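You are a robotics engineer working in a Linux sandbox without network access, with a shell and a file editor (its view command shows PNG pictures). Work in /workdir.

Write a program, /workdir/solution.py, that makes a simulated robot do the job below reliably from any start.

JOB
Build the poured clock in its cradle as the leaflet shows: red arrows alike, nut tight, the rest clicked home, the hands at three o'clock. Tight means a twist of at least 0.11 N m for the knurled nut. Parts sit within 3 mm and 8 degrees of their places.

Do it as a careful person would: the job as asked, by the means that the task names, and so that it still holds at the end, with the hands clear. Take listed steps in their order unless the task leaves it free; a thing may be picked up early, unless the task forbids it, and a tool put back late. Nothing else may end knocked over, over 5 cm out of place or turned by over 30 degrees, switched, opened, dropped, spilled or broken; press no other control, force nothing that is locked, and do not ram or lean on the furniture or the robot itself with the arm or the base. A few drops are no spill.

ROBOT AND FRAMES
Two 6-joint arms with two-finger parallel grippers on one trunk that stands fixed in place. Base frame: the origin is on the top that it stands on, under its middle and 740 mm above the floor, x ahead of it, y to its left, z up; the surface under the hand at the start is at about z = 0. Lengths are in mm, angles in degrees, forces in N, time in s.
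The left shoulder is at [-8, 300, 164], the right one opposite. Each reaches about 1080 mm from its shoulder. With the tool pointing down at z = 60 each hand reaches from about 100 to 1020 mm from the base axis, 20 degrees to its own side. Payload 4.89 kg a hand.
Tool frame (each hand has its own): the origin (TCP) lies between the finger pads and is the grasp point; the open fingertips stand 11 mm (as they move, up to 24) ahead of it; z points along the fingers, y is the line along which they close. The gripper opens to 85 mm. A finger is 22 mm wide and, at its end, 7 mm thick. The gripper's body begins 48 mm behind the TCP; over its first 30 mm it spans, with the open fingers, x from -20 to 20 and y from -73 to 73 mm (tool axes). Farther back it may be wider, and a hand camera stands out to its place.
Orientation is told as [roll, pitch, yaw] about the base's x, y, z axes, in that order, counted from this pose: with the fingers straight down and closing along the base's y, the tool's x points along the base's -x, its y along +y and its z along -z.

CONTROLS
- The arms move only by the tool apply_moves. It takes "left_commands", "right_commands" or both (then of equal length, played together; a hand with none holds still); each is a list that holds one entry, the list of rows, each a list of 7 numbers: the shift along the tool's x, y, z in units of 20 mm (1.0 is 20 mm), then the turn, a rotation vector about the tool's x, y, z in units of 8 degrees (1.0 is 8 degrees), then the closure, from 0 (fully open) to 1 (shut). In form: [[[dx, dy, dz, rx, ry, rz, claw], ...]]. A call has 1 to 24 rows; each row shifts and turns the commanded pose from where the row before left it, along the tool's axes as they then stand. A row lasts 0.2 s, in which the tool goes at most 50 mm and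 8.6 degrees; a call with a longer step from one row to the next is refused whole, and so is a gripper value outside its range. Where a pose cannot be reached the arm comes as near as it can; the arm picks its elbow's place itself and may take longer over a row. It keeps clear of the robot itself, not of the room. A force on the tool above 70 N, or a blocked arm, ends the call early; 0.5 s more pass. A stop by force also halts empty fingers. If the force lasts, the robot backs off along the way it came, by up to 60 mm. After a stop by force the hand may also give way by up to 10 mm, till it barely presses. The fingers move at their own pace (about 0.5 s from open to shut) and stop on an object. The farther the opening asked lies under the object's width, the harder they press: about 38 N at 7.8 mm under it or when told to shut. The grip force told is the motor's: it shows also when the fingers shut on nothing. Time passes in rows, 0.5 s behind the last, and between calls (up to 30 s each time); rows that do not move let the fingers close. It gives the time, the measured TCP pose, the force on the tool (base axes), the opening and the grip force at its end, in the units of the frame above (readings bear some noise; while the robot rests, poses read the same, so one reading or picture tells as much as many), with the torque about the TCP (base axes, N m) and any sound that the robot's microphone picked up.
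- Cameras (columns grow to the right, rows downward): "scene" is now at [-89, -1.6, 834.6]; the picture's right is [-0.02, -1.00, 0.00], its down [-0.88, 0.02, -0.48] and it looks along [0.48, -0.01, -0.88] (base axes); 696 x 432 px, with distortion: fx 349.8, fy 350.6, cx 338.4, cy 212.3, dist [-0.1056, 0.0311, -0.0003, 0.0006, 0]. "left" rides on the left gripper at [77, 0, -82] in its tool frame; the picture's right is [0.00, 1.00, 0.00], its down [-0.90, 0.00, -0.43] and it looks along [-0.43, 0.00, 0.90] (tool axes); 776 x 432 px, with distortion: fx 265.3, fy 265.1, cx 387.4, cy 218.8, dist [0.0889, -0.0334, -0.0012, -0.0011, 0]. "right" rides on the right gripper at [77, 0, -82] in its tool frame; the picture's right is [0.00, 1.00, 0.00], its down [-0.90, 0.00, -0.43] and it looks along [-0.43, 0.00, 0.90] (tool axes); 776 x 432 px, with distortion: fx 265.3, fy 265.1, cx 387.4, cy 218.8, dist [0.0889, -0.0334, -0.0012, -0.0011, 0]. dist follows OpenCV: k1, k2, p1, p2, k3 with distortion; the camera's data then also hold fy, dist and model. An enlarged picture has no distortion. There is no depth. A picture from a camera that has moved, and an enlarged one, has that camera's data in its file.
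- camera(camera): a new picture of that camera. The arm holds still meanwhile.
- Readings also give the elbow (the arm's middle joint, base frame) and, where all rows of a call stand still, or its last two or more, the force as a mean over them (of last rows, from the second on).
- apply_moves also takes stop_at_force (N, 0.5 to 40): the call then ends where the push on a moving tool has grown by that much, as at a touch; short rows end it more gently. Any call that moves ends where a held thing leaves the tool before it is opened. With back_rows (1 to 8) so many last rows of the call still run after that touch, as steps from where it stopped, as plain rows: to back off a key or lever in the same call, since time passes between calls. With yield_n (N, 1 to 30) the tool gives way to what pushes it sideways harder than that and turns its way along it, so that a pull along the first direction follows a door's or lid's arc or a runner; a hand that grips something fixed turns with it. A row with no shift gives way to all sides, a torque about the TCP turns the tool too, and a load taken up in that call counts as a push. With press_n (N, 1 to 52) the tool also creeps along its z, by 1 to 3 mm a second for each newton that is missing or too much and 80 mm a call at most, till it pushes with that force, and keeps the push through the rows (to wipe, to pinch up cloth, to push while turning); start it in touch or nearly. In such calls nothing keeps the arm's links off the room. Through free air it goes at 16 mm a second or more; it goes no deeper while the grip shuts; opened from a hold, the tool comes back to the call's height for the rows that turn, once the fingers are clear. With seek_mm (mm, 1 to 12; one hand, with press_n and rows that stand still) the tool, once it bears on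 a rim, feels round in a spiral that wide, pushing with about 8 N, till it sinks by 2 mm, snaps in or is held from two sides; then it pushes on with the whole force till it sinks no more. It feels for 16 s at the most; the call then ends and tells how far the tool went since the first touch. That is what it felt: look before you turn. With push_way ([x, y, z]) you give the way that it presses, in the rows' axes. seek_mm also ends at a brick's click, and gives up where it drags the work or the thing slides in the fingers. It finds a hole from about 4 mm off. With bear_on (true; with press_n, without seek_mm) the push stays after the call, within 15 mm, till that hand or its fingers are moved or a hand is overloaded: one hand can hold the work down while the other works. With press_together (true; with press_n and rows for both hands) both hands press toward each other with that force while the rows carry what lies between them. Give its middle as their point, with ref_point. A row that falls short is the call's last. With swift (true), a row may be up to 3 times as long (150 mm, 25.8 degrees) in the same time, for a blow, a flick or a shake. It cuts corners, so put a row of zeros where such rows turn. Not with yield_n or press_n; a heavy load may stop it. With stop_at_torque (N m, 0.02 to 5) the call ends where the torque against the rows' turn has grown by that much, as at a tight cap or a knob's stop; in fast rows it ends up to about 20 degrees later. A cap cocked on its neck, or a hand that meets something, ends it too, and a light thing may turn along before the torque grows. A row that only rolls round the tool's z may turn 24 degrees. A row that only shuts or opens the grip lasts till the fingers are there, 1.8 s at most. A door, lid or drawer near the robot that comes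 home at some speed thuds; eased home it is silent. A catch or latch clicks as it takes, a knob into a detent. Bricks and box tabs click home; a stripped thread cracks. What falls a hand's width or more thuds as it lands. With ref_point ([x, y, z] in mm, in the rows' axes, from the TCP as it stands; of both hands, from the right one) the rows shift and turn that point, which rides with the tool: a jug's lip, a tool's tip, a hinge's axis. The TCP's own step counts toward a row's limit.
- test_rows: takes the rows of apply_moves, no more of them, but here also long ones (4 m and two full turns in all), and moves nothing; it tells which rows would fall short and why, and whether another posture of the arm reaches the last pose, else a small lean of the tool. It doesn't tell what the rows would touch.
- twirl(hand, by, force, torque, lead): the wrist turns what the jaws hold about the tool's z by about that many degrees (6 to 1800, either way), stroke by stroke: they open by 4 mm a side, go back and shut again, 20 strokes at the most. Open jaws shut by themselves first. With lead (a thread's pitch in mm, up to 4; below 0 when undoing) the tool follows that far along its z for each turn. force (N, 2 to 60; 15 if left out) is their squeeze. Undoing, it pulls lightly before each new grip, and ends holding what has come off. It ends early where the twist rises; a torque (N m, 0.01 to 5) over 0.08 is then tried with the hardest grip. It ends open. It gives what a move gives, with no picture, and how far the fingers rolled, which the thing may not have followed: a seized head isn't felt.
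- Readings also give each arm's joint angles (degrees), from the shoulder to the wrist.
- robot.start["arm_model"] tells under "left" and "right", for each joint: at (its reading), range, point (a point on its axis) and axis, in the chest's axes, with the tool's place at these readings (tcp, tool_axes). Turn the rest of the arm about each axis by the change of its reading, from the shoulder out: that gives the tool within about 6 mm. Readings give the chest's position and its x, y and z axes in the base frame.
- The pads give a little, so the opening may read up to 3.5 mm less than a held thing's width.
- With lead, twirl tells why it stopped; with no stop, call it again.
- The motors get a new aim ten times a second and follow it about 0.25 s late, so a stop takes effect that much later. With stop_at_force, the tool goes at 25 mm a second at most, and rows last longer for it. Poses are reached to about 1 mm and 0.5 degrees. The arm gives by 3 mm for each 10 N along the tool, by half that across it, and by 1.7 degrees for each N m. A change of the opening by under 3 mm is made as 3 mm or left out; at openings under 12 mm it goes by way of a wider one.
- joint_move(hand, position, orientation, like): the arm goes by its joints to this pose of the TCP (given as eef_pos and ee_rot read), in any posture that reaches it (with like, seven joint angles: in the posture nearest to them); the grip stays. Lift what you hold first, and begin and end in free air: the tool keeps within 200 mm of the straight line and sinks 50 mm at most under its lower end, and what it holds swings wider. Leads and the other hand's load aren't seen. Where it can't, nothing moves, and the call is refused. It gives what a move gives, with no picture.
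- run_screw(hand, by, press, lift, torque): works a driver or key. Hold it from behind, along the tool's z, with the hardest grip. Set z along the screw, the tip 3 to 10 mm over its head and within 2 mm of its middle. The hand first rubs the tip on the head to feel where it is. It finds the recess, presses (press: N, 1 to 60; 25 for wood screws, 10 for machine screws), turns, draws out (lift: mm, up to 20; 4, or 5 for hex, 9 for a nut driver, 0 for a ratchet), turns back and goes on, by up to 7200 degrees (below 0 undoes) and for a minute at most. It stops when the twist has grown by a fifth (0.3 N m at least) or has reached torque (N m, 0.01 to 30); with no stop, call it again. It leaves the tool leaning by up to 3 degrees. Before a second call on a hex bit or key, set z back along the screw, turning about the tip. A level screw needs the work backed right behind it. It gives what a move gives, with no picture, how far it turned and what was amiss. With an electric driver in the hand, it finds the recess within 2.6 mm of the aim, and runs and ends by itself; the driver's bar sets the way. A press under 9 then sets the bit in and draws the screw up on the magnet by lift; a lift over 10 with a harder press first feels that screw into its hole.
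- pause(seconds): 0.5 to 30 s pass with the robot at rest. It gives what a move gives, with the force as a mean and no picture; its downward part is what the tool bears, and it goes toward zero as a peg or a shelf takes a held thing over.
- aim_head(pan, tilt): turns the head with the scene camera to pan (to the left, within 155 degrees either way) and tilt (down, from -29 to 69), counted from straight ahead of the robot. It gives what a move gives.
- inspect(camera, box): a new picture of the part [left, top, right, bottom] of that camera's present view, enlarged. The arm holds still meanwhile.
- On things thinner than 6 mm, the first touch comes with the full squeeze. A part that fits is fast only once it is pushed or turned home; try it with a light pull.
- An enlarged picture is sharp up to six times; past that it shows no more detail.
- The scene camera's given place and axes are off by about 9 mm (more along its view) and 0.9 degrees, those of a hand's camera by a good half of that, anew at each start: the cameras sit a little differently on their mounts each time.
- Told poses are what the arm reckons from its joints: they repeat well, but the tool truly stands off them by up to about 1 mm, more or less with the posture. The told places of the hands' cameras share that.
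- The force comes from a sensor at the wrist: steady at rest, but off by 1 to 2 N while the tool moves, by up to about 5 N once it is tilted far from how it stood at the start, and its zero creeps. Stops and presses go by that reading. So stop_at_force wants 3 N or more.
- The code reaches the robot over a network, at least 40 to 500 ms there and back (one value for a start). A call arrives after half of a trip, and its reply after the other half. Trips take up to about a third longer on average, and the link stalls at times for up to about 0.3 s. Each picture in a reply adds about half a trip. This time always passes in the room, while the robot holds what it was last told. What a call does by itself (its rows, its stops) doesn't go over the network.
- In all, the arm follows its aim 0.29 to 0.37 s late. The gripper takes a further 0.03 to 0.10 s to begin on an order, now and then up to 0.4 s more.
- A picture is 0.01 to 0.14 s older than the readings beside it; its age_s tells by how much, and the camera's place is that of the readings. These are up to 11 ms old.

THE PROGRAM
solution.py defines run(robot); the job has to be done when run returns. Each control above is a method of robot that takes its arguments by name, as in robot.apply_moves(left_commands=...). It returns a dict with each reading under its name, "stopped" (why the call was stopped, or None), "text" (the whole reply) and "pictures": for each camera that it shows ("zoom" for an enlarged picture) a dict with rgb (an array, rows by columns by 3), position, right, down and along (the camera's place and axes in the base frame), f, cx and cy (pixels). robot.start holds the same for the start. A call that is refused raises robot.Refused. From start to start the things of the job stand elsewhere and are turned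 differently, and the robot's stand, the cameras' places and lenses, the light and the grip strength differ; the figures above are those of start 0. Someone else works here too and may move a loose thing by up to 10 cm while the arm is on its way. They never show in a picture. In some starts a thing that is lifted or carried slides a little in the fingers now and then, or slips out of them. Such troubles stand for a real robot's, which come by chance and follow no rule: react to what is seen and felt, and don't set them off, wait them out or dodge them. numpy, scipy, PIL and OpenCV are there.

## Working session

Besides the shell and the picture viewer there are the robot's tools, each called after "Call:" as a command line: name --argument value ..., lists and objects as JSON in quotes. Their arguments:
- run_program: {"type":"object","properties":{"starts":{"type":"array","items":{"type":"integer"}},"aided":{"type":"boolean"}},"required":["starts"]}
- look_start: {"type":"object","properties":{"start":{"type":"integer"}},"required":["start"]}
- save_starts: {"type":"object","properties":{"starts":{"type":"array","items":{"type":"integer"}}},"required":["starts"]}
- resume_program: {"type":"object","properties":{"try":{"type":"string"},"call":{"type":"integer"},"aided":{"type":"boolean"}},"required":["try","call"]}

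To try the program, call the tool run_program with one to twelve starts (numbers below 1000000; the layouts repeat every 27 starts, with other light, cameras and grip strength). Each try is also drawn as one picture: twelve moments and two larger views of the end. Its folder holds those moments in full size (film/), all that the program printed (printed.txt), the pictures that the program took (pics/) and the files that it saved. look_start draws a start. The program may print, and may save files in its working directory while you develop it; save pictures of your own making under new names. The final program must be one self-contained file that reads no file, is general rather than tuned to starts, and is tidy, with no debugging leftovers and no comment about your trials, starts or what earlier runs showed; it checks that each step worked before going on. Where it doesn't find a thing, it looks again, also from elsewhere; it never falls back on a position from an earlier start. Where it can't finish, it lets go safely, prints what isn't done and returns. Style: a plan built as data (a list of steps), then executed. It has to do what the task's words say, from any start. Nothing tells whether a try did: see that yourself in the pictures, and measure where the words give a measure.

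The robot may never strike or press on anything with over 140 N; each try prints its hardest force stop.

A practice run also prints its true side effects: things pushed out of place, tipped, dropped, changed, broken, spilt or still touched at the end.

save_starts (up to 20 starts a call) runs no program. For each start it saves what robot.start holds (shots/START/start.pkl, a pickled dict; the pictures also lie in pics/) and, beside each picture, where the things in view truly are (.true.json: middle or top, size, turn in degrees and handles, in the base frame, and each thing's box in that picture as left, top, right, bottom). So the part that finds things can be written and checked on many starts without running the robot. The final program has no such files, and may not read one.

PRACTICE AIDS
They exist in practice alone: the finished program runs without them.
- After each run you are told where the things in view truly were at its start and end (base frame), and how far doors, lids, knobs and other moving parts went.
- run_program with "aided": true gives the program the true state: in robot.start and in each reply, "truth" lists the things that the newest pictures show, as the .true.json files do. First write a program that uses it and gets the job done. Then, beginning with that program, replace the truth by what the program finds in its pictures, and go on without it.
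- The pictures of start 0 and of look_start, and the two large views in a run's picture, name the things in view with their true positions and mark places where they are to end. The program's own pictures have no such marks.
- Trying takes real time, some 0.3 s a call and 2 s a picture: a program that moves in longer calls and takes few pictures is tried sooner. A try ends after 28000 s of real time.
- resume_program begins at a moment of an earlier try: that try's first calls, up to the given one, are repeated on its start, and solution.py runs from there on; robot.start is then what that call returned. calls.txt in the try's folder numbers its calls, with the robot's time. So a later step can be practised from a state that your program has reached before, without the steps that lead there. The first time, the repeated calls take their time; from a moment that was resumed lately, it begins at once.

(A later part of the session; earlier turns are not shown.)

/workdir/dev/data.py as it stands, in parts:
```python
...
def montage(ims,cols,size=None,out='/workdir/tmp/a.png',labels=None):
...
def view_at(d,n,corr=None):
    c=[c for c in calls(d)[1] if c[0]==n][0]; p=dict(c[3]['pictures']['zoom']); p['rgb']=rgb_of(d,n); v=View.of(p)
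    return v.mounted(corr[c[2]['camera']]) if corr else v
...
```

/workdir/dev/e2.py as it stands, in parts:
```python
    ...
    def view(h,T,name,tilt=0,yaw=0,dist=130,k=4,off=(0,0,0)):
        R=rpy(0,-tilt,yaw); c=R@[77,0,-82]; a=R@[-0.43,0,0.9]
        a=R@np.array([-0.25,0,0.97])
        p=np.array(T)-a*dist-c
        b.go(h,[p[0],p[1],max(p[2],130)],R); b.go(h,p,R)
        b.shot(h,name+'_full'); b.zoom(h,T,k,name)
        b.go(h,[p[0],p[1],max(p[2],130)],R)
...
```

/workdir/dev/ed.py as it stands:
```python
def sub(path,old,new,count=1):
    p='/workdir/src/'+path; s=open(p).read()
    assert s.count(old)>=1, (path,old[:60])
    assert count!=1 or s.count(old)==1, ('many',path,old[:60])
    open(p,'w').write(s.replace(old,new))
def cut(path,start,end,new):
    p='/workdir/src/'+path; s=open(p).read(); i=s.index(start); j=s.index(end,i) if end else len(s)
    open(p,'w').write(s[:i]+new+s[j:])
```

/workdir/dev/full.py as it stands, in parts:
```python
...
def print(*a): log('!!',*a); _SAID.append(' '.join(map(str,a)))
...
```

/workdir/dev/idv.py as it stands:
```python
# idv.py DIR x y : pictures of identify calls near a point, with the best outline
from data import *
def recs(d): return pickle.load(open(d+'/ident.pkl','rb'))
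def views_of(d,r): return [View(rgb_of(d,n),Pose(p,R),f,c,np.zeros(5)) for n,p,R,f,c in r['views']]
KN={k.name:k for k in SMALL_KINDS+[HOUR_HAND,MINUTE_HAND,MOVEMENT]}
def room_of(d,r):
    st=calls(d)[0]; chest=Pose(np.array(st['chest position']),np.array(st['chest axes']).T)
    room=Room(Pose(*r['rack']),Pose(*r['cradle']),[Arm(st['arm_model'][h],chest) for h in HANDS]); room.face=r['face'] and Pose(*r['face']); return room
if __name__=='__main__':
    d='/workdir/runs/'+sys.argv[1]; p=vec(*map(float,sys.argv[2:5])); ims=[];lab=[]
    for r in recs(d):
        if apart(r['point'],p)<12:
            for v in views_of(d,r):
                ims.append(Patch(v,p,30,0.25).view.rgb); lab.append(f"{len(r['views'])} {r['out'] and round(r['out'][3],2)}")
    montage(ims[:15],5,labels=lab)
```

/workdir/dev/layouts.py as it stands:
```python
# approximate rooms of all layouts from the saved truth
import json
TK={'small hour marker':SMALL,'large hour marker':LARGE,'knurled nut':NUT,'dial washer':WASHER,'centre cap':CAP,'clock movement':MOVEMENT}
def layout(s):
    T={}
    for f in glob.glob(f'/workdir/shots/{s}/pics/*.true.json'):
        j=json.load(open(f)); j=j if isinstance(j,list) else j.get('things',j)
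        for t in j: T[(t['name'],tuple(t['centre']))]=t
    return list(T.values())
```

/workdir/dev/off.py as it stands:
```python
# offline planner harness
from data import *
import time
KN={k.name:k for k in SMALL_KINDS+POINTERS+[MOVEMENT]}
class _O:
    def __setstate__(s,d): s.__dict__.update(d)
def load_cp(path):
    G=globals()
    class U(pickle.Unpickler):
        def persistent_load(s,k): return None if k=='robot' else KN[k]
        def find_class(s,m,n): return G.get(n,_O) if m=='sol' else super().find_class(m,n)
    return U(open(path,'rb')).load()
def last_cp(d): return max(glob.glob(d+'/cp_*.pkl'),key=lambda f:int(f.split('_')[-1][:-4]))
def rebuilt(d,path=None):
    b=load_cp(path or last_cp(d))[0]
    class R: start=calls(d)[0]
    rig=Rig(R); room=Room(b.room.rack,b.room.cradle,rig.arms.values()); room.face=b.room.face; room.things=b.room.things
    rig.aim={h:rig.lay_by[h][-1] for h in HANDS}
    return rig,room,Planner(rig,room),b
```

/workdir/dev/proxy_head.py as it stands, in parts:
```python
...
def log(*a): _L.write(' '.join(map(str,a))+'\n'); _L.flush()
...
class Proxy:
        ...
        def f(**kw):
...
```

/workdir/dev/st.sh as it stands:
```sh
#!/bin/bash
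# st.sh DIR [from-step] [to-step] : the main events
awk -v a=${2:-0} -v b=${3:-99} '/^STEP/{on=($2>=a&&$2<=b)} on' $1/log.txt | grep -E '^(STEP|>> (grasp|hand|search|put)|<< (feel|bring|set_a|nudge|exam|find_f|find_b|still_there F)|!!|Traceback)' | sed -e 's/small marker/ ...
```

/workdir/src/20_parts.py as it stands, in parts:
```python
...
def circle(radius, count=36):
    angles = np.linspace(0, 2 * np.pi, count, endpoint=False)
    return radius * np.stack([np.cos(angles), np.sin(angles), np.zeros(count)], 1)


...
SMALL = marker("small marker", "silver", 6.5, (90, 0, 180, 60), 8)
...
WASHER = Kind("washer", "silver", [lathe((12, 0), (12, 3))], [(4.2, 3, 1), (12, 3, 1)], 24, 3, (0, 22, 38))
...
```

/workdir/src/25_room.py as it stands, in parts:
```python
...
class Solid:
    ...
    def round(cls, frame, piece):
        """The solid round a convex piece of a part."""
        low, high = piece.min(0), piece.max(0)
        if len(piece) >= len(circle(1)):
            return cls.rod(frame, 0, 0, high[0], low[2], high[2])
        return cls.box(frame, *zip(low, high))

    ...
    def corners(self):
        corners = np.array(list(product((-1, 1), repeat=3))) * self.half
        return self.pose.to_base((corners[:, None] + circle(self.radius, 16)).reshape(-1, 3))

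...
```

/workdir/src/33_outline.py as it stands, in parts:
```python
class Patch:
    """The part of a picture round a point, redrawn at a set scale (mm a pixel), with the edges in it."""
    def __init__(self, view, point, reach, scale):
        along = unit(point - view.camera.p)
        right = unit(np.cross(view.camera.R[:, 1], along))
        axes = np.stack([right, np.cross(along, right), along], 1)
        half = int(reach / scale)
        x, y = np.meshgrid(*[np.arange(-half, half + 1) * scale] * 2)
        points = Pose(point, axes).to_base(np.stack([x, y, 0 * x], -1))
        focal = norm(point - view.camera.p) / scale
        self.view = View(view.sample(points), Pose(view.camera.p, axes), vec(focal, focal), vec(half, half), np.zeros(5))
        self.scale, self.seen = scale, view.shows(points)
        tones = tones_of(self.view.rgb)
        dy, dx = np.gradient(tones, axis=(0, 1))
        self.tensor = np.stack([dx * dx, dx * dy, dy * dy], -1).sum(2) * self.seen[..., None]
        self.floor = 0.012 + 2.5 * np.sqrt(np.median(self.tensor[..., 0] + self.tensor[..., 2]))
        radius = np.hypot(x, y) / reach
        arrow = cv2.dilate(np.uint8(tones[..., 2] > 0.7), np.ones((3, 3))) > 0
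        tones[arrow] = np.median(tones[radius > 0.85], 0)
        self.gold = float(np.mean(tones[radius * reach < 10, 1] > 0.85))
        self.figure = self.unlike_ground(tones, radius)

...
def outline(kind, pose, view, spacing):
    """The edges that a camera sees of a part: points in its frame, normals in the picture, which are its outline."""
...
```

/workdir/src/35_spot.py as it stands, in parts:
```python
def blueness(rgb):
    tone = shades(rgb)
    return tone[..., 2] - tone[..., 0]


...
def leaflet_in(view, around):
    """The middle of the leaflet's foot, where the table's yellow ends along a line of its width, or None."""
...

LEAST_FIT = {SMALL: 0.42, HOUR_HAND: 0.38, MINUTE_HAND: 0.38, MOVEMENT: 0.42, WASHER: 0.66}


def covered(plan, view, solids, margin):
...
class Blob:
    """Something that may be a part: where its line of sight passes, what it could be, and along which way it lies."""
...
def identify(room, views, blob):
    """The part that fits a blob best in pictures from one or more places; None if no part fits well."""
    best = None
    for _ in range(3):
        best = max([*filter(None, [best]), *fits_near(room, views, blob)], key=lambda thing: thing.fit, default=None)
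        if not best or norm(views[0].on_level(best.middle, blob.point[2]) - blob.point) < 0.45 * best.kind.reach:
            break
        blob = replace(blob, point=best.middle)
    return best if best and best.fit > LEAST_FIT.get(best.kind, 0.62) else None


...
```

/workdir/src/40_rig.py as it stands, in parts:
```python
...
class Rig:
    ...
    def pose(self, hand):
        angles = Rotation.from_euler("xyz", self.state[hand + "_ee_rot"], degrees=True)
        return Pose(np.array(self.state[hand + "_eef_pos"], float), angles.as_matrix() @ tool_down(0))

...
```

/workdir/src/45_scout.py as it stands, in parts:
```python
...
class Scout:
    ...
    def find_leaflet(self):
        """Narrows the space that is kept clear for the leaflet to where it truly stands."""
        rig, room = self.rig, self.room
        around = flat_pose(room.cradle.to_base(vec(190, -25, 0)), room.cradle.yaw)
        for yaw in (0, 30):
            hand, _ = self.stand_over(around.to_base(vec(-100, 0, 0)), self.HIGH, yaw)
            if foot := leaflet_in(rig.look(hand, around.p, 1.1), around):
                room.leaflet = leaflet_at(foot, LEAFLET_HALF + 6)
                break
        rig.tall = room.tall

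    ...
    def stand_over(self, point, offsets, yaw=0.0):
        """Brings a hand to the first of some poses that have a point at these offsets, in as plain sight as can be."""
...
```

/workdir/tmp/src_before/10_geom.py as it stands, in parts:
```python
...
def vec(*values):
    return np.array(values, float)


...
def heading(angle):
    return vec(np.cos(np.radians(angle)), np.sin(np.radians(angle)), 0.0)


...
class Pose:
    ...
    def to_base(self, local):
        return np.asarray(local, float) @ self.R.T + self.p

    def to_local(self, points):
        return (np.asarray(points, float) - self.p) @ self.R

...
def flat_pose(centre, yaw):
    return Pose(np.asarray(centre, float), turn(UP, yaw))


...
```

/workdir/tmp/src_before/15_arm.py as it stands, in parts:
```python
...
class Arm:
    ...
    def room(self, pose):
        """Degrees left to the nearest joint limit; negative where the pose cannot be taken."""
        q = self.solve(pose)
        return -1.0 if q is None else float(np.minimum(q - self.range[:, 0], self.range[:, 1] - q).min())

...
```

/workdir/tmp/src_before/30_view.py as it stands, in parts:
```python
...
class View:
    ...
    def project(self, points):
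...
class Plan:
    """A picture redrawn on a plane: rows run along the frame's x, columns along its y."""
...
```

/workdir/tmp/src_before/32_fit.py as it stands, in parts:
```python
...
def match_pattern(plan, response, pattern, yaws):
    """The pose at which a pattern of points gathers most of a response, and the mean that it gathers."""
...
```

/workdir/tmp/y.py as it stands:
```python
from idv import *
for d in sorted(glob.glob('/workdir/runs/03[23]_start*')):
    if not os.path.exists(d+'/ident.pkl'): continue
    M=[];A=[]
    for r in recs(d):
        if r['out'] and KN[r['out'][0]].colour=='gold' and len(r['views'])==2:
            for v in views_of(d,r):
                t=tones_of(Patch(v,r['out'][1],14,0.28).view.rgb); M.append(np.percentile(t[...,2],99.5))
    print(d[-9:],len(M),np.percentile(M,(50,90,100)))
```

```bash
cd /workdir; sed -i 's/    print(d\[-9:\],len(M),np.percentile(M,(50,90,100)))/    if M: print(d[-9:],len(M),np.percentile(M,(50,90,100)))/' tmp/y.py; dev/py ../tmp/y.py 2>&1 | tail -20; cat dev/feas.py | head -40; ls shots/19 shots/19/pics
```

```text
2_start66 32 [0.44 0.49 0.51]
2_start68 10 [0.44 0.55 0.63]
2_start69 16 [0.47 0.55 0.65]
2_start70 2 [1.33 1.34 1.34]
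3_start71 18 [0.45 0.54 0.61]
3_start73 14 [0.52 0.56 0.57]
3_start74 26 [0.43 0.49 0.59]
3_start76 16 [0.44 0.46 0.49]
3_start77 20 [0.48 0.52 0.61]
3_start78 4 [0.43 0.44 0.45]
3_start80 14 [0.37 0.5  0.52]
3_start82 22 [0.46 0.54 0.55]
3_start91 20 [0.35 0.44 0.53]
3_start92 36 [0.44 0.49 0.55]
3_start95 12 [0.48 0.56 0.65]
3_start97 14 [0.37 1.03 1.3 ]
# offline feasibility of every layout from saved truth
from off import *
exec(open('/workdir/dev/layouts.py').read())
def build(s):
    class R: start=pickle.load(open(f'/workdir/shots/{s}/start.pkl','rb'))
    rig=Rig(R); T=layout(s); g=lambda n:[t for t in T if t['name']==n]
    hh=g('short hour hand') ; mh=g('long minute hand')
    p=vec(*hh[0]['centre'])+vec(-50,190,0) if hh else vec(*mh[0]['centre'])+vec(-100,200,0) if mh else vec(*g('dial washer')[0]['centre'])+vec(-55,275,0)
    c=vec(round((p[0]-10)/50)*50+10,round((p[1]-10)/50)*50+10,0)
    room=Room(flat_pose(c-vec(45,220,0),0),flat_pose(c,0),rig.arms.values())
    room.leaflet=leaflet_at(flat_pose(c+vec(180,-25,0),0),240); rig.tall=room.tall
    f=g('poured clock face')
    if f: room.face=flat_pose(at_height(f[0]['centre'],69),f[0]['yaw']+90); room.drying_block=[Solid.rod(room.face,0,0,52,-69,-9)]
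    for t in T:
        k=TK.get(t['name'])
        if not k: continue
        c3=vec(*t['centre']); yaw=t['yaw']; fl=room.level(c3-UP*14)
        R3=turn(UP,yaw)
        if k in MARKERS: R3=turn(UP,yaw+180)@turn(heading(90),t['tilt'])
        pose=Pose(c3-R3@k.middle,R3); th=Thing(k,pose); 
        if k is not WASHER: th.pose=pose.shifted((fl-th.foot)*UP)
        room.things.append(th)
    rig.aim={h:rig.lay_by[h][-1] for h in HANDS}
    return rig,room,Planner(rig,room)
if __name__=='__main__':
  for s in map(int,sys.argv[1:]):
    try: rig,room,pl=build(s)
    except Exception as e: print(s,'ERR',repr(e)); continue
    out=[]
    def free(t):
        bias=lambda axes: awkwardness(t.kind, t.pose.R[:, 2] @ axes).min()
        r=next(pl.picks(t,any_holds(t),STEEP_PITCHES,bias,lambda h,g:settings(t.kind, g)[0][0] - bias(g.pose.R)),None)
        return r is not None
    goal=flat_pose(at_height(room.cradle.p,69),2)
    for t in [t for t in room.things if t.kind is MOVEMENT or apart(t.middle,room.cradle.p)<125]:
        if not free(t): out.append(f"{t.kind.name[:5]}{t.middle.round()}t{t.tilt:.0f}{'push' if next(pl.pushes(t),None) else 'STUCK'}")
        room.things.remove(t)
    if room.face:
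        fc=FaceCarry(rig,room,goal); w=np.clip(wrap(2-room.face.yaw),-90,90)
        r=next(((int(fc.swing),fc.side) for fc.swing,fc.side in product(w*vec(1,.6,.3,0),sorted(range(20,161,10),key=lambda a:abs(a-90))) if fc.has_room()),None)
shots/19:
pics
start.pkl

shots/19/pics:
000_left.json
000_left.png
000_left.true.json
000_right.json
000_right.png
000_right.true.json
000_scene.json
000_scene.png
000_scene.true.json
```

```bash
cd /workdir; sed -i 's/np.uint8(tones\[..., 2\] > 0.7)/np.uint8(tones[..., 2] > 0.85)/' src/33_outline.py; cat dev/layouts.py; cat > tmp/y.py <<'E'
from feas import *
for s in range(27):
    T=layout(s); S=[t for t in T if t['name']=='small hour marker']; L=[t for t in T if t['name']=='large hour marker']
    print(s,len(S),len(L),end='; ')
print()
for t in layout(19): print(t['name'],t['centre'],t.get('tilt'))
E
dev/py ../tmp/y.py; tail -5 runs/033_start73/calls.txt | cut -c1-200
```

```text
# approximate rooms of all layouts from the saved truth
import json
TK={'small hour marker':SMALL,'large hour marker':LARGE,'knurled nut':NUT,'dial washer':WASHER,'centre cap':CAP,'clock movement':MOVEMENT}
def layout(s):
    T={}
    for f in glob.glob(f'/workdir/shots/{s}/pics/*.true.json'):
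        j=json.load(open(f)); j=j if isinstance(j,list) else j.get('things',j)
        for t in j: T[(t['name'],tuple(t['centre']))]=t
    return list(T.values())
0 8 4; 1 7 4; 2 4 4; 3 6 4; 4 8 4; 5 8 4; 6 4 3; 7 7 3; 8 8 4; 9 8 4; 10 8 3; 11 7 4; 12 8 4; 13 8 4; 14 8 4; 15 7 4; 16 8 4; 17 5 3; 18 7 4; 19 7 4; 20 8 4; 21 7 4; 22 8 4; 23 8 4; 24 8 4; 25 3 4; 26 8 4; 
clock movement [80.0, 157.0, 28.0] 0
poured clock face [349.0, 352.0, 65.0] 0
dial washer [366.0, -215.0, 14.0] 0
knurled nut [65.0, -82.0, 4.0] 0
large hour marker [405.0, 194.0, 8.0] 0
large hour marker [364.0, -319.0, 8.0] 0
large hour marker [183.0, 19.0, 8.0] 0
large hour marker [453.0, 31.0, 8.0] 0
small hour marker [412.0, -214.0, 11.0] 90
small hour marker [411.0, -45.0, 7.0] 90
small hour marker [86.0, -250.0, 7.0] 90
small hour marker [131.0, -7.0, 7.0] 90
small hour marker [176.0, -196.0, 7.0] 90
small hour marker [464.0, -77.0, 7.0] 90
small hour marker [373.0, 29.0, 16.0] 90
short hour hand [358.0, -147.0, 15.0] 0
1797 3429.1 s inspect
1798 3430.5 s inspect
1799 3432.3 s inspect
1800 3434.0 s inspect
1801 3435.4 s inspect
```

View /workdir/runs/033_start73/film.png

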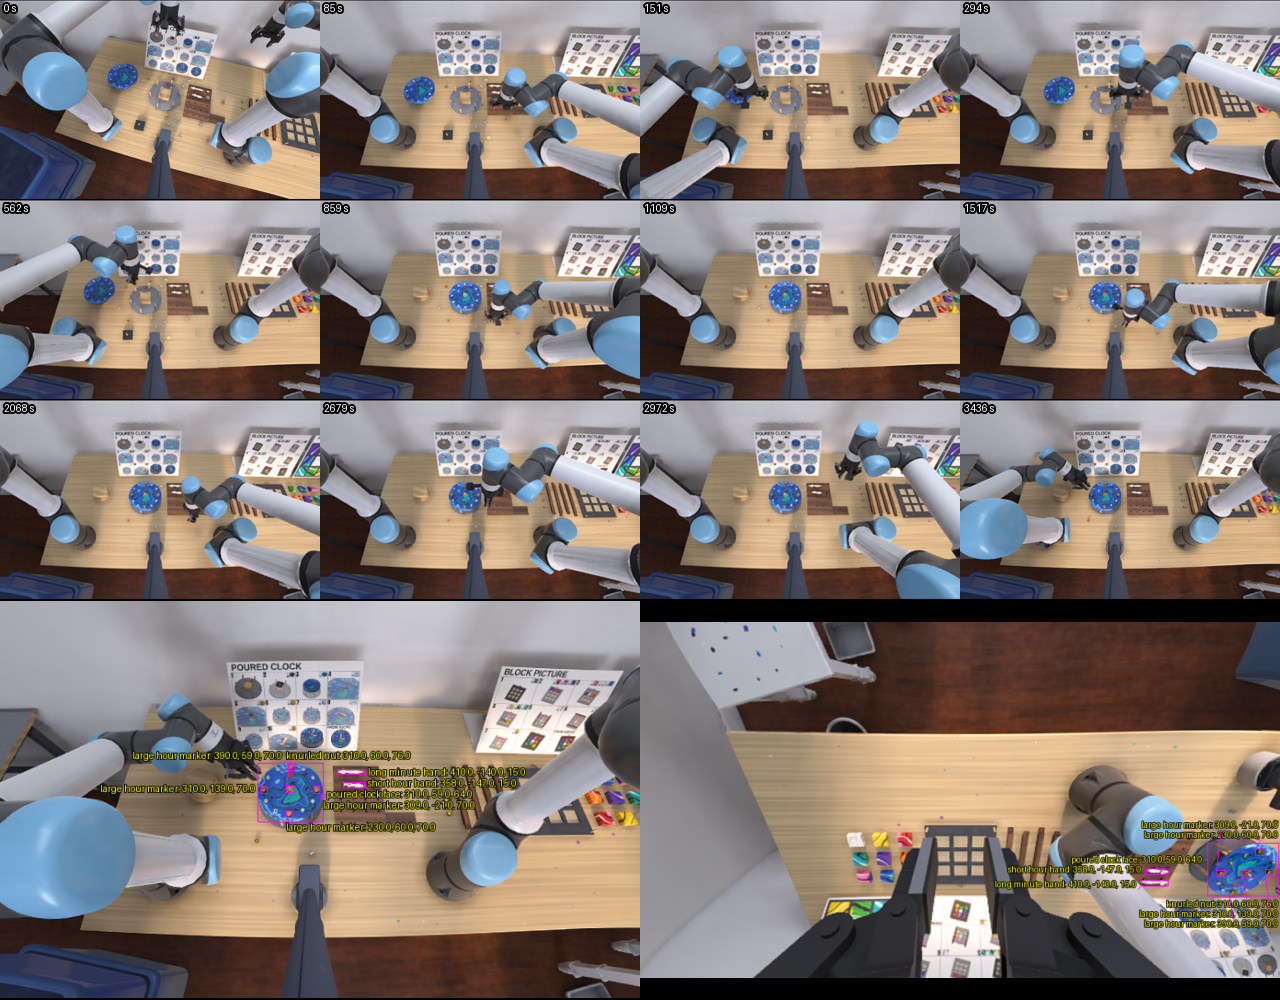

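```bash
cd /workdir; dev/py idv.py 033_start73 131 -7 6; grep -n "^ID" runs/033_start73/log.txt | awk '{x=$3; y=$4; gsub(/\[/,"",x); if (x+0>115 && x+0<147 && y+0>-25 && y+0<10) print}' | head -30; grep -n "^ID.*marker.*\[1[23][0-9]\.[0-9] -[0-9]\." runs/033_start73/log.txt | head
```

```text
1096:ID 2 [131.7 -7.1 6.5] 1.0s
1099:ID 1 [130.5 -4.7 8.0] 0.7s
1456:ID 2 [131.3 -7.4 6.4] 0.8s
1459:ID 1 [130.1 -5.0 8.0] 0.5s
1635:ID 2 [131.3 -7.4 6.4] 1.0s
106:ID 1 small marker 0.48 [131.7 -7.1 6.5] tilt90 4.0s
1275:ID 1 small marker 0.47 [131.3 -7.4 6.4] tilt90 0.5s
1504:ID 1 small marker 0.48 [131.3 -7.4 6.4] tilt90 0.5s
1640:ID 1 small marker 0.42 [131.3 -6.9 6.5] tilt90 0.5s
```

View /workdir/tmp/a.png

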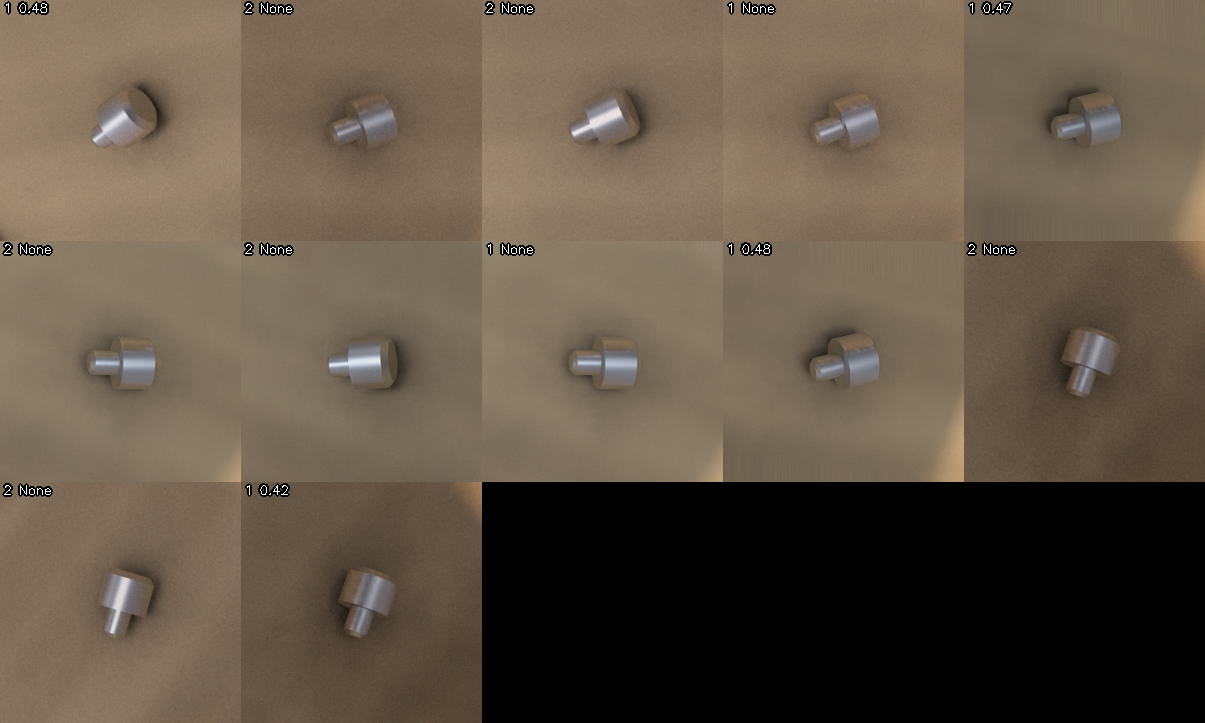

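```bash
cd /workdir; cat > tmp/y.py <<'E'
from idv import *
from multiprocessing import Pool
LEAST_FIT[SMALL]=0.1
def one(job):
    d,i,r=job; V=views_of(d,r)
    t=identify(room_of(d,r),V,Blob(r['point'],[KN[k] for k in r['kinds']],r['yaws']))
    c=t.middle if t else r['point']
    P=Patch(V[0],c,20,0.33); im=P.view.rgb.copy()
    if t:
        for u in P.view.project(t.pose.to_base(outline(t.kind,t.pose,P.view,5)[0])): cv2.circle(im,(int(u[0]+.5),int(u[1]+.5)),0,(255,0,255),-1)
    return (t.fit if t else 0),im,f"{d.split('start')[-1]}.{i} {t and t.kind.name[:2]} {t.fit if t else 0:.2f}"
if __name__=='__main__':
    jobs=[(d,i,r) for d in sorted(glob.glob('/workdir/runs/03[23]_start*')) if os.path.exists(d+'/ident.pkl') for i,r in enumerate(recs(d)) if len(r['views'])==2 and not r['out'] and 'small marker' in r['kinds']]
    print(len(jobs))
    with Pool(2) as p: R=p.map(one,jobs,2)
    R.sort(key=lambda r:-r[0]); R=R[:66]
    montage([r[1] for r in R],11,(121,121),labels=[r[2] for r in R])
E
time dev/py ../tmp/y.py 2>&1 | tail
```

```text
21
real	0m15.525s
user	0m28.394s
sys	0m1.723s
```

View /workdir/tmp/a.png

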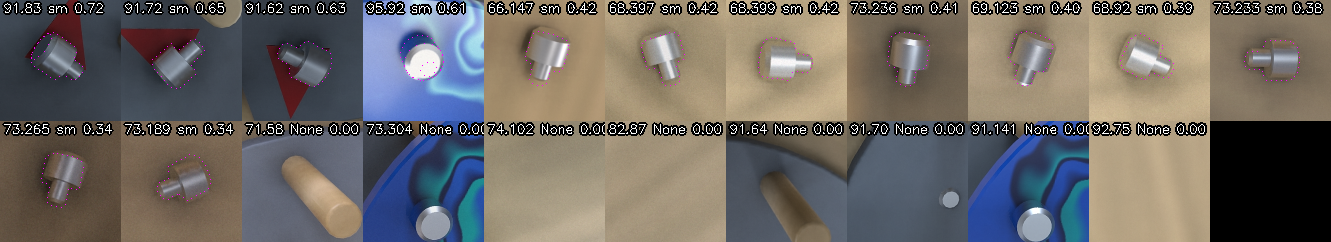

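```bash
cd /workdir; sed -i "s/len(r\['views'\])==2 and not/len(r['views'])==1 and not/; s/R=R\[:66\]/print(np.histogram([r[0] for r in R],np.arange(0,.7,.05))[0]); R=[r for r in R if r[0]<0.45][:77]/; s/03\[23\]_start/033_start/" tmp/y.py; time dev/py ../tmp/y.py 2>&1 | tail
```

```text
Still running in the background as job /tmp/bash_jobs.1000/b54902afa5f0 (pid 7556).
```

View /workdir/tmp/a.png

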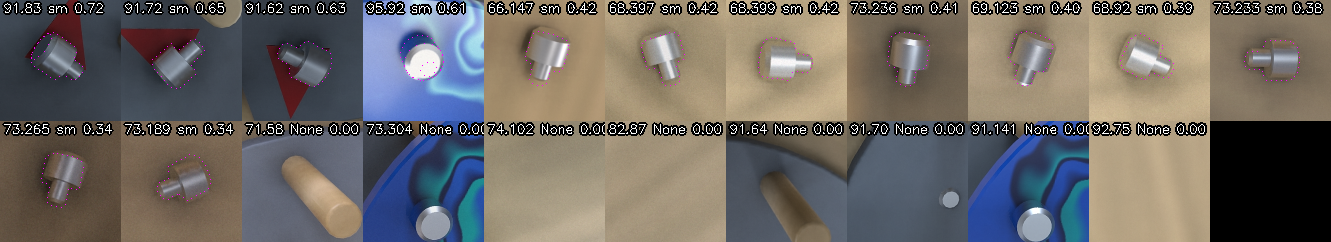

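```bash
cd /workdir; W=105 dev/st.sh runs/033_start80 17 99 | tail -50; grep -n "leaflet" runs/033_start80/log.txt | head -4 | cut -c1-200; cat tmp/h.py
```

```text
STEP 17 891 click sm 6 of 8 home real2316 cpu236
ex sm [248.3 -338.6 6.5] t90 b-96 fit0.70 17s
>> grasp right sm [248.3 -338.6 6.5] t90 b-96 fit0.70 w16.5 gap26 skew1.0 lean24 held[-8.0 1.2 19.4] at[2
>> put_down right
<< set_aside True 21s
ex sm [200.1 -189.2 6.5] t90 b-90 fit0.64 8s
>> grasp right sm [200.1 -189.2 6.5] t90 b-90 fit0.64 w6.0 gap15 skew0.0 lean0 held[13.0 0.0 19.0] at[200
>> hand_over right
<< bring_over [293.4 66.7 69.1] 16s
<< feel_top 0.7 4s
STEP 18 959 click sm 7 of 8 home real2464 cpu242
>> search sm
Traceback (most recent call last):
57:>> find_leaflet 
65:<< find_leaflet None 9s
from off import *
def seats_for(b,room,kind):
    return Seats.round(kind,[room.face.to_base(SOCKETS[i]) for i in b.free_sockets[kind]],PEG+6,4)
def report(rig,room,pl,t,seats=None):
    t0=time.time(); out=[]
    if abs(t.tilt-90)<12 and t.kind in MARKERS:
        r=next(pl.picks(t,[BY_THE_PEG],[0]),None); out.append('peg:'+(r[0] if r else '-'))
    if not out or out[0]=='peg:-':
        r=next(pl.picks(t,any_holds(t),STEEP_PITCHES),None); out.append('aside:'+(f'{r[0]} lean{lean_of(-r[1].pose.R[:,2]):.0f} w{r[1].hold.width:.0f}' if r else '-'))
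        if not r:
            r=next(pl.pushes(t),None); out.append('push:'+(f'{r[0]} {r[2].round()}' if r else '-'))
    print(t.kind.name[:5],t.middle.round(),round(t.tilt),round(bearing(t.pose.R[:,2])),*out,f'{time.time()-t0:.0f}s',flush=True)
if __name__=='__main__':
  for s in sys.argv[1:]:
    rig,room,pl,b=rebuilt('/workdir/runs/'+s); room.fitted=b.room.fitted; room.leaflet=b.room.leaflet; room.drying_block=b.room.drying_block
    print(s,room.cradle.p,room.rack.p,b.free_sockets[SMALL])
    for t in room.things:
        if t.kind in MARKERS: report(rig,room,pl,t)
    seats=seats_for(b,room,SMALL)
    print({h:sorted({tuple(p.p[:2].round()) for p,_ in pl.placings(h,head_grip(SMALL),seats.poses[::3],13)}).__len__() for h in HANDS})
```

```bash
cd /workdir; cat /tmp/bash_jobs.1000/b54902afa5f0/stdout; ps aux | grep y.py | head -4; grep -n -E "^ID.*\[(5[1-9][0-9])\." runs/033_start80/log.txt | head -20; cat > tmp/z.py <<'E'
from off import *
b=load_cp(last_cp('/workdir/runs/033_start80'))[0]
print(b.room.cradle.p,b.room.leaflet.pose.p,b.room.leaflet.half,b.room.leaflet.corners.min(0),b.room.leaflet.corners.max(0))
for t in b.room.things: print(t.kind.name,t.middle,t.fit)
E
dev/py ../tmp/z.py
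```

```text
2069
[913   0   9 117 332 252 273 140  15   4   3   2   2]
agent     7828  0.0  0.0   4320  2596 ?        S    03:55   0:00 grep y.py
[359.23 110.28   0.  ] [695.5  109.51  75.88] [102. 330. 165.] [ 515.24 -220.9  -117.56] [875.76 439.92 269.33]
minute hand [459.27 -89.63  15.32] 0.5587664825874622
hour hand [413.78 -96.63  15.33] 0.5488898134076544
cap [65.27 21.17  5.03] 0.9309669831927895
other kit's cap [ 405.66 -405.16    6.05] 0.8822728108109037
other kit's cap [ 454.21 -405.94    6.05] 0.8274567717103203
other kit's cap [ 357.42 -405.9     6.05] 0.8798889613404521
other kit's cap [ 310.31 -405.83    6.04] 0.8329993635786215
```

View /workdir/shots/26/pics/000_scene.png

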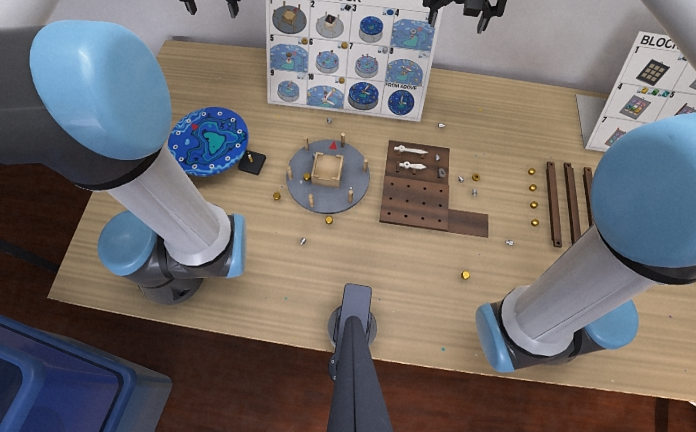

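View /workdir/tmp/a.png

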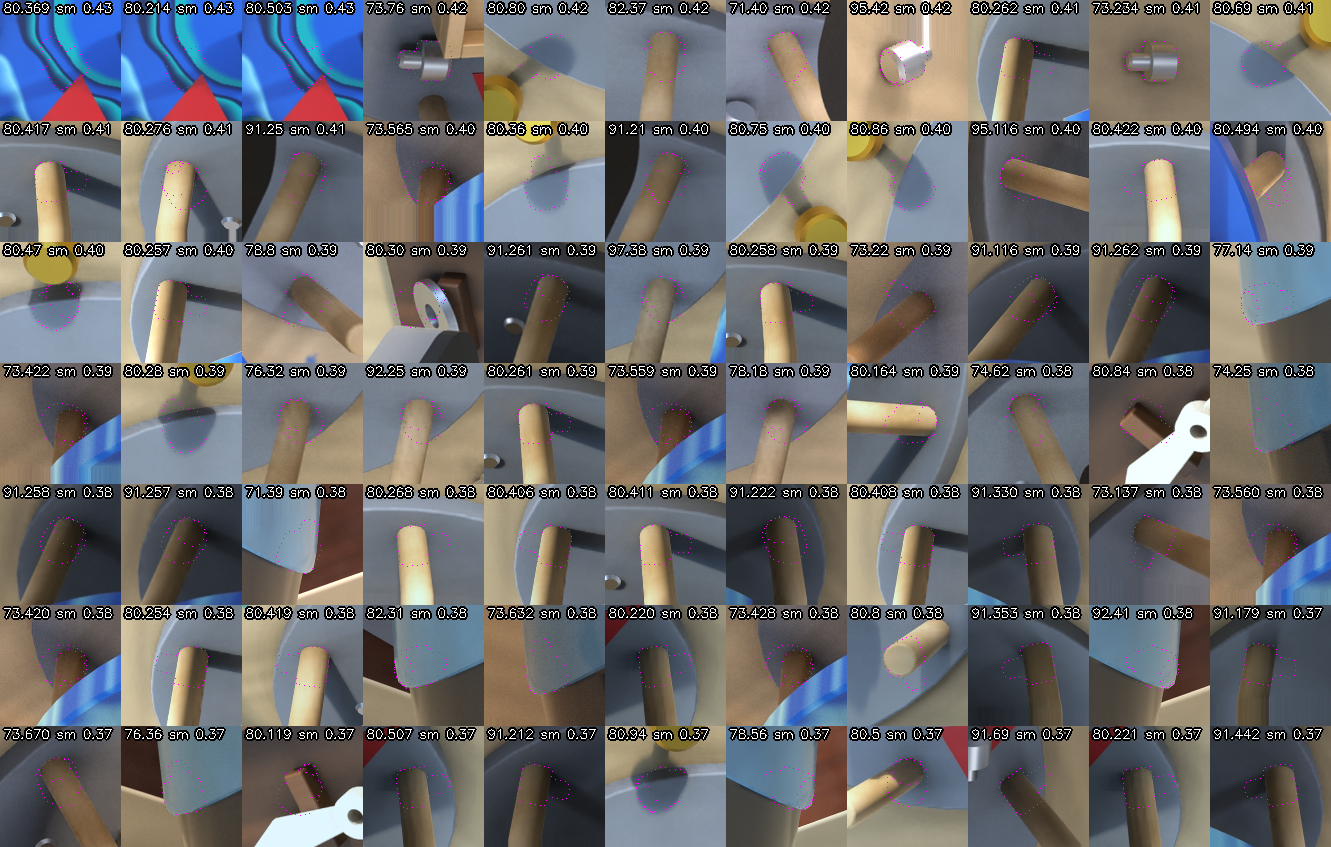

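```bash
cd /workdir; cat > tmp/z.py <<'E'
from off import *
ims=[];lab=[]
for d in sorted(glob.glob('/workdir/runs/03[23]_start*'))+sorted(glob.glob('/workdir/runs/029_start*')):
    L=open(d+'/log.txt').read().split('>> find_leaflet')
    if len(L)<2: continue
    ns=[int(m) for m in re.findall(r'(\d+) inspe',L[1].split('<< find_leaflet')[0])]
    cps=sorted(glob.glob(d+'/cp_*.pkl'),key=lambda f:int(f.split('_')[-1][:-4]))
    if len(cps)<2: continue
    b=load_cp(cps[1])[0]; room=b.room
    around = flat_pose(room.cradle.to_base(vec(190, -25, 0)), room.cradle.yaw)
    out=[]
    for n in ns:
        v=view_at(d,n,b.rig.correction); f=leaflet_in(v,around)
        out.append(f and (room.cradle.to_local(f.p)[:2].round(),round(f.yaw)))
        if not f: ims.append(Plan(v,around,(70,320),1.0).rgb[::-1,::-1]); lab.append(d[-2:])
    print(d[-2:],out)
montage(ims[:10],2,out='/workdir/tmp/b.png',labels=lab)
E
dev/py ../tmp/z.py
```

```text
65 [None, None]
66 [(array([192.,  23.]), -1)]
68 [(array([178.,   7.]), 3)]
69 [(array([196.,   9.]), 0)]
70 [(array([190.,   3.]), 1)]
71 [(array([192.,  43.]), -2)]
73 [(array([190.,  33.]), 1)]
74 [(array([190.,  47.]), -1)]
76 [None, None]
77 [(array([192.,  23.]), 0)]
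78 [None, None]
80 [None, None]
82 [(array([188.,  13.]), 0)]
91 [(array([188.,  31.]), 1)]
92 [None, None]
95 [(array([178.,  35.]), 3)]
97 [(array([188.,  23.]), 1)]
55 [(array([186.,   3.]), 0)]
56 [(array([170.,  59.]), 5)]
57 [(array([194.,  -9.]), -1)]
58 [(array([186., -13.]), -2)]
59 [(array([186., -21.]), 4)]
60 [(array([190.,  25.]), 1)]
62 [(array([184., -23.]), 0)]
63 [(array([176.,  51.]), -1)]
67 [(array([182.,   3.]), 0)]
72 [(array([180.,  -1.]), 0)]
75 [(array([170.,  15.]), 2)]
```

View /workdir/tmp/b.png

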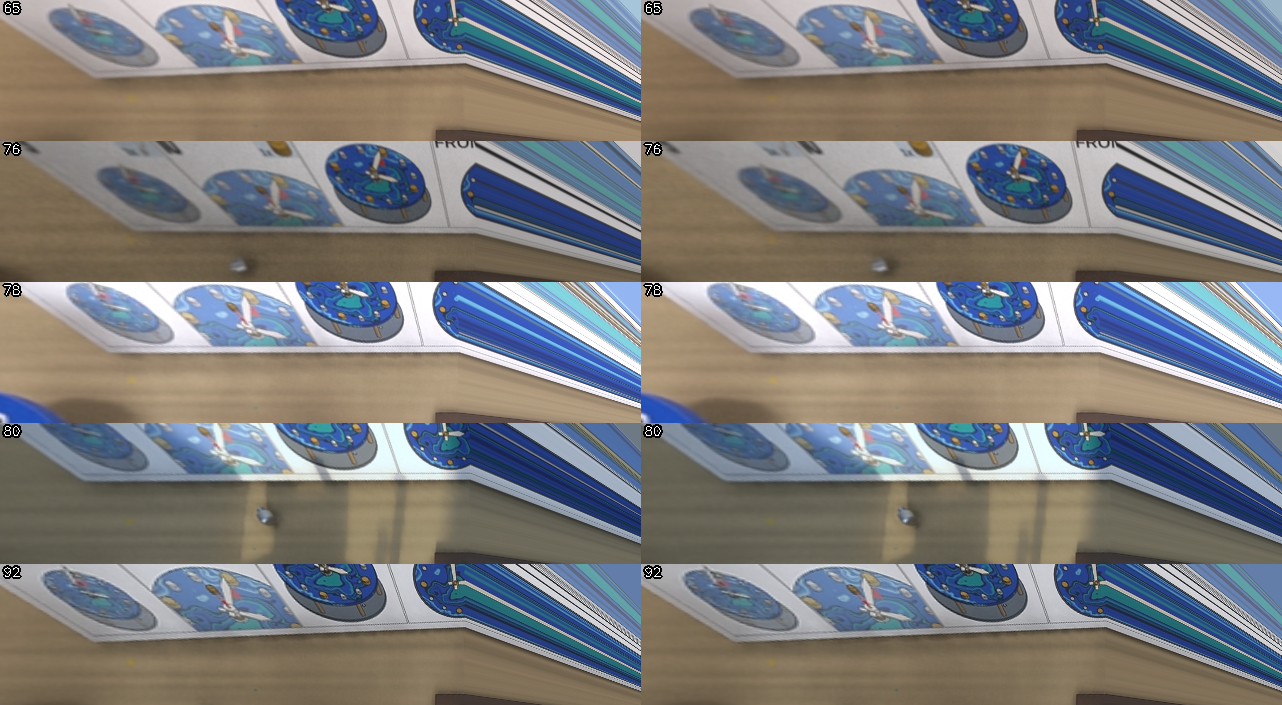

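```bash
cd /workdir; cat > tmp/x.py <<'E'
from ed import *
sub('45_scout.py','''        for yaw in (0, 30):
            hand, _ = self.stand_over(around.to_base(vec(-100, 0, 0)), self.HIGH, yaw)
''','''        for back, aside in ((135, 0), (190, 40), (100, -40)):
            hand, _ = self.stand_over(around.to_base(vec(-back, aside, 75)), self.OVER_CLOCK)
''')
sub('35_spot.py','''    return best if best and best.fit > LEAST_FIT.get(best.kind, 0.62) else None
''','''    if best and best.kind is SMALL and best.sure:
        return best if best.fit > LEAST_MIRRORING_FIT else None
    return best if best and best.fit > LEAST_FIT.get(best.kind, 0.62) else None
''')
sub('35_spot.py','''MOVEMENT: 0.42, WASHER: 0.66}
''','''MOVEMENT: 0.42, WASHER: 0.66}
LEAST_MIRRORING_FIT = 0.28
''')
E
dev/py ../tmp/x.py
cat > tmp/z.py <<'E'
from off import *
for s in (80,78,76):
    d=f'/workdir/runs/033_start{s}'
    L=open(d+'/log.txt').read().split('>> find_leaflet')
    n=int(re.findall(r'(\d+) inspe',L[1])[0])
    cps=sorted(glob.glob(d+'/cp_*.pkl'),key=lambda f:int(f.split('_')[-1][:-4]))
    b=load_cp(cps[1])[0]; room=b.room
    around = flat_pose(room.cradle.to_base(vec(190, -25, 0)), room.cradle.yaw)
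    view=view_at(d,n,b.rig.correction)
    plan = Plan(view, around, (70, 320), 2.0)
    tone = cv2.GaussianBlur(blueness(plan.rgb), (0, 0), 1)
    paper = np.clip((tone - np.median(tone[:10])) / 0.2, 0, 1) * plan.seen
    step = np.zeros_like(paper)
    step[8:-2] = paper[10:] - (paper[6:-4] + paper[:-10]) / 2
    foot, score = match_pattern(plan, step, np.outer(np.linspace(-180, 180, 85), heading(90)), range(-8, 9))
    print(s,room.cradle.to_local(foot.p),foot.yaw,score)
E
dev/py ../tmp/z.py
for s in 74 76 82 92 95; do grep -n -B3 -A3 "fell short" runs/033_start$s/log.txt | grep -v -e '^--' | cut -c1-250 | head -9; echo; done
```

```text
80 [202.  29.   0.] 0.8687016204043136 0.90012205
78 [188.  19.   0.] 0.2928729950371208 0.9564681
76 [168.   1.   0.] -1.106016252426549 0.8951363
504-351 test_ t=  every row is in reach
505-352 apply t=645.0  R24 p[254.5 -816.2 537.3] r[-1.0 0.4 0.4] F[1.2 -0.2 -1.2] g59.5/0 hardest press of base, trunk or arm so far: 53 N|stops so far: 1
506-353 apply t=647.8  R10 p[-117.5 -818.6 566.2] r[-1.1 0.4 0.4] F[1.6 -0.1 -0.9] g59.5/0 hardest press of base, trunk or arm so far: 53 N|stops so far: 1
507:!! lay the face on it, red arrows alike: the right hand was held up: fell short
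508-354 test_ t=  every row is in reach
509-355 apply t=653.8  L24 p[254.8 816.9 534.7] r[0.8 -0.3 -0.6] F[0.8 -0.4 -0.2] g60.0/0 hardest press of base, trunk or arm so far: 53 N|stops so far: 1
510-356 apply t=656.7  L10 p[-117.3 819.8 558.1] r[0.9 -0.4 -0.6] F[0.5 0.2 -0.5] g60.0/0 hardest press of base, trunk or arm so far: 53 N|stops so far: 1

481-342 test_ t=  every row is in reach
482-343 apply t=627.0  R24 p[336.5 -754.7 493.3] r[-0.7 -0.2 -0.1] F[0.6 -0.3 -0.8] g59.7/0 
483-344 apply t=630.5  R13 p[-131.9 -813.8 564.3] r[-0.9 -0.2 -0.1] F[0.9 -1.0 -0.6] g59.7/0 
484:!! lay the face on it, red arrows alike: the right hand was held up: fell short
485-345 test_ t=  every row is in reach
486-346 apply t=636.7  L24 p[245.3 815.9 530.5] r[0.9 -0.7 -0.2] F[0.2 -0.1 -0.5] g60.5/0 
487-347 apply t=640.4  L10 p[-125.6 816.3 552.6] r[0.9 -0.5 -0.2] F[0.3 0.0 -0.3] g60.5/0 

468->> find_face 
469-330 test_ t=  every row is in reach
470-331 apply t=535.0  R24 p[291.7 -799.0 525.2] r[-0.9 0.4 0.6] F[0.5 0.0 0.1] g60.1/0 
471:!! lay the face on it, red arrows alike: the right hand was held up: fell short
472-332 test_ t=  every row is in reach
473-333 apply t=540.6  L24 p[210.8 828.4 550.8] r[1.0 -0.5 0.0] F[0.8 0.3 -0.9] g59.7/0 
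474-334 apply t=543.1  L9 p[-125.7 813.5 558.8] r[1.1 -0.6 0.0] F[0.4 0.3 -0.2] g59.7/0 


373->> find_face 
374-271 test_ t=  every row is in reach
375-272 apply t=434.2  R24 p[257.9 -819.1 536.9] r[-0.7 0.3 0.6] F[0.0 0.0 0.2] g60.1/0 
376:!! lay the face on it, red arrows alike: the right hand was held up: fell short
377-273 test_ t=  every row is in reach
378-274 apply t=439.8  L24 p[178.9 843.1 560.3] r[1.0 -0.7 -0.5] F[0.8 0.3 -0.7] g60.1/0 
379-275 apply t=442.3  L8 p[-121.4 820.3 558.2] r[1.0 -0.6 -0.5] F[0.8 0.4 0.0] g60.1/0 
```

```bash
cd /workdir; for d in runs/029_start* runs/03[23]_start*; do n=$(grep -n -m1 "hardest press of base" $d/log.txt | cut -d: -f1); [ -n "$n" ] && { echo $d; sed -n "$((n-6)),$((n+1))p" $d/log.txt | cut -c1-260; grep -o "arm so far: [0-9]* N" $d/log.txt | uniq; }; done; for d in runs/033_start*; do echo $d $(grep -o "the hardest at [0-9]* N" $d/log.txt | tail -1); done
```

```text
runs/033_start74
219 test_ t=  every row is in reach
220 apply t=398.2  L24 p[399.0 410.0 147.5] r[0.2 60.0 0.0] F[0.8 -1.4 0.5] g12.8/35 
221 apply t=399.9  L4 p[399.0 409.9 45.3] r[0.2 60.0 0.0] F[1.2 -1.2 0.3] g12.8/36 
222 apply t=402.2 {'stop_at_force': 4.0} L6 p[398.8 409.9 21.2] r[0.2 60.0 0.0] F[1.0 -1.1 1.7] g12.8/36 stopped in row 6 (left hand): the force on the tool changed by as much as was asked; the commanded pose now lies on the row's line, as far along as the too
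223 apply t=403.4  L1 p[398.9 409.9 21.2] r[0.2 60.0 0.0] F[1.2 -1.1 0.3] g12.8/36 
224 apply t=404.6  L1 p[398.8 410.0 21.2] r[0.2 60.0 0.0] F[1.1 -1.1 0.4] g21.5/0 
225 apply t=407.1  L5 p[417.0 408.6 42.1] r[-0.1 60.4 -0.2] F[0.6 -1.8 1.8] g21.5/0 the left wrist leant on something, up to 54 N|hardest press of base, trunk or arm so far: 53 N|stops so far: 1|stopped in row 5 (left hand): the arm was blocked (hand on someth
<< set_aside True 42s
arm so far: 53 N
runs/033_start71
runs/033_start73
runs/033_start74
runs/033_start76
runs/033_start77
runs/033_start78
runs/033_start80
runs/033_start82
runs/033_start91
runs/033_start92
runs/033_start95
runs/033_start97
```

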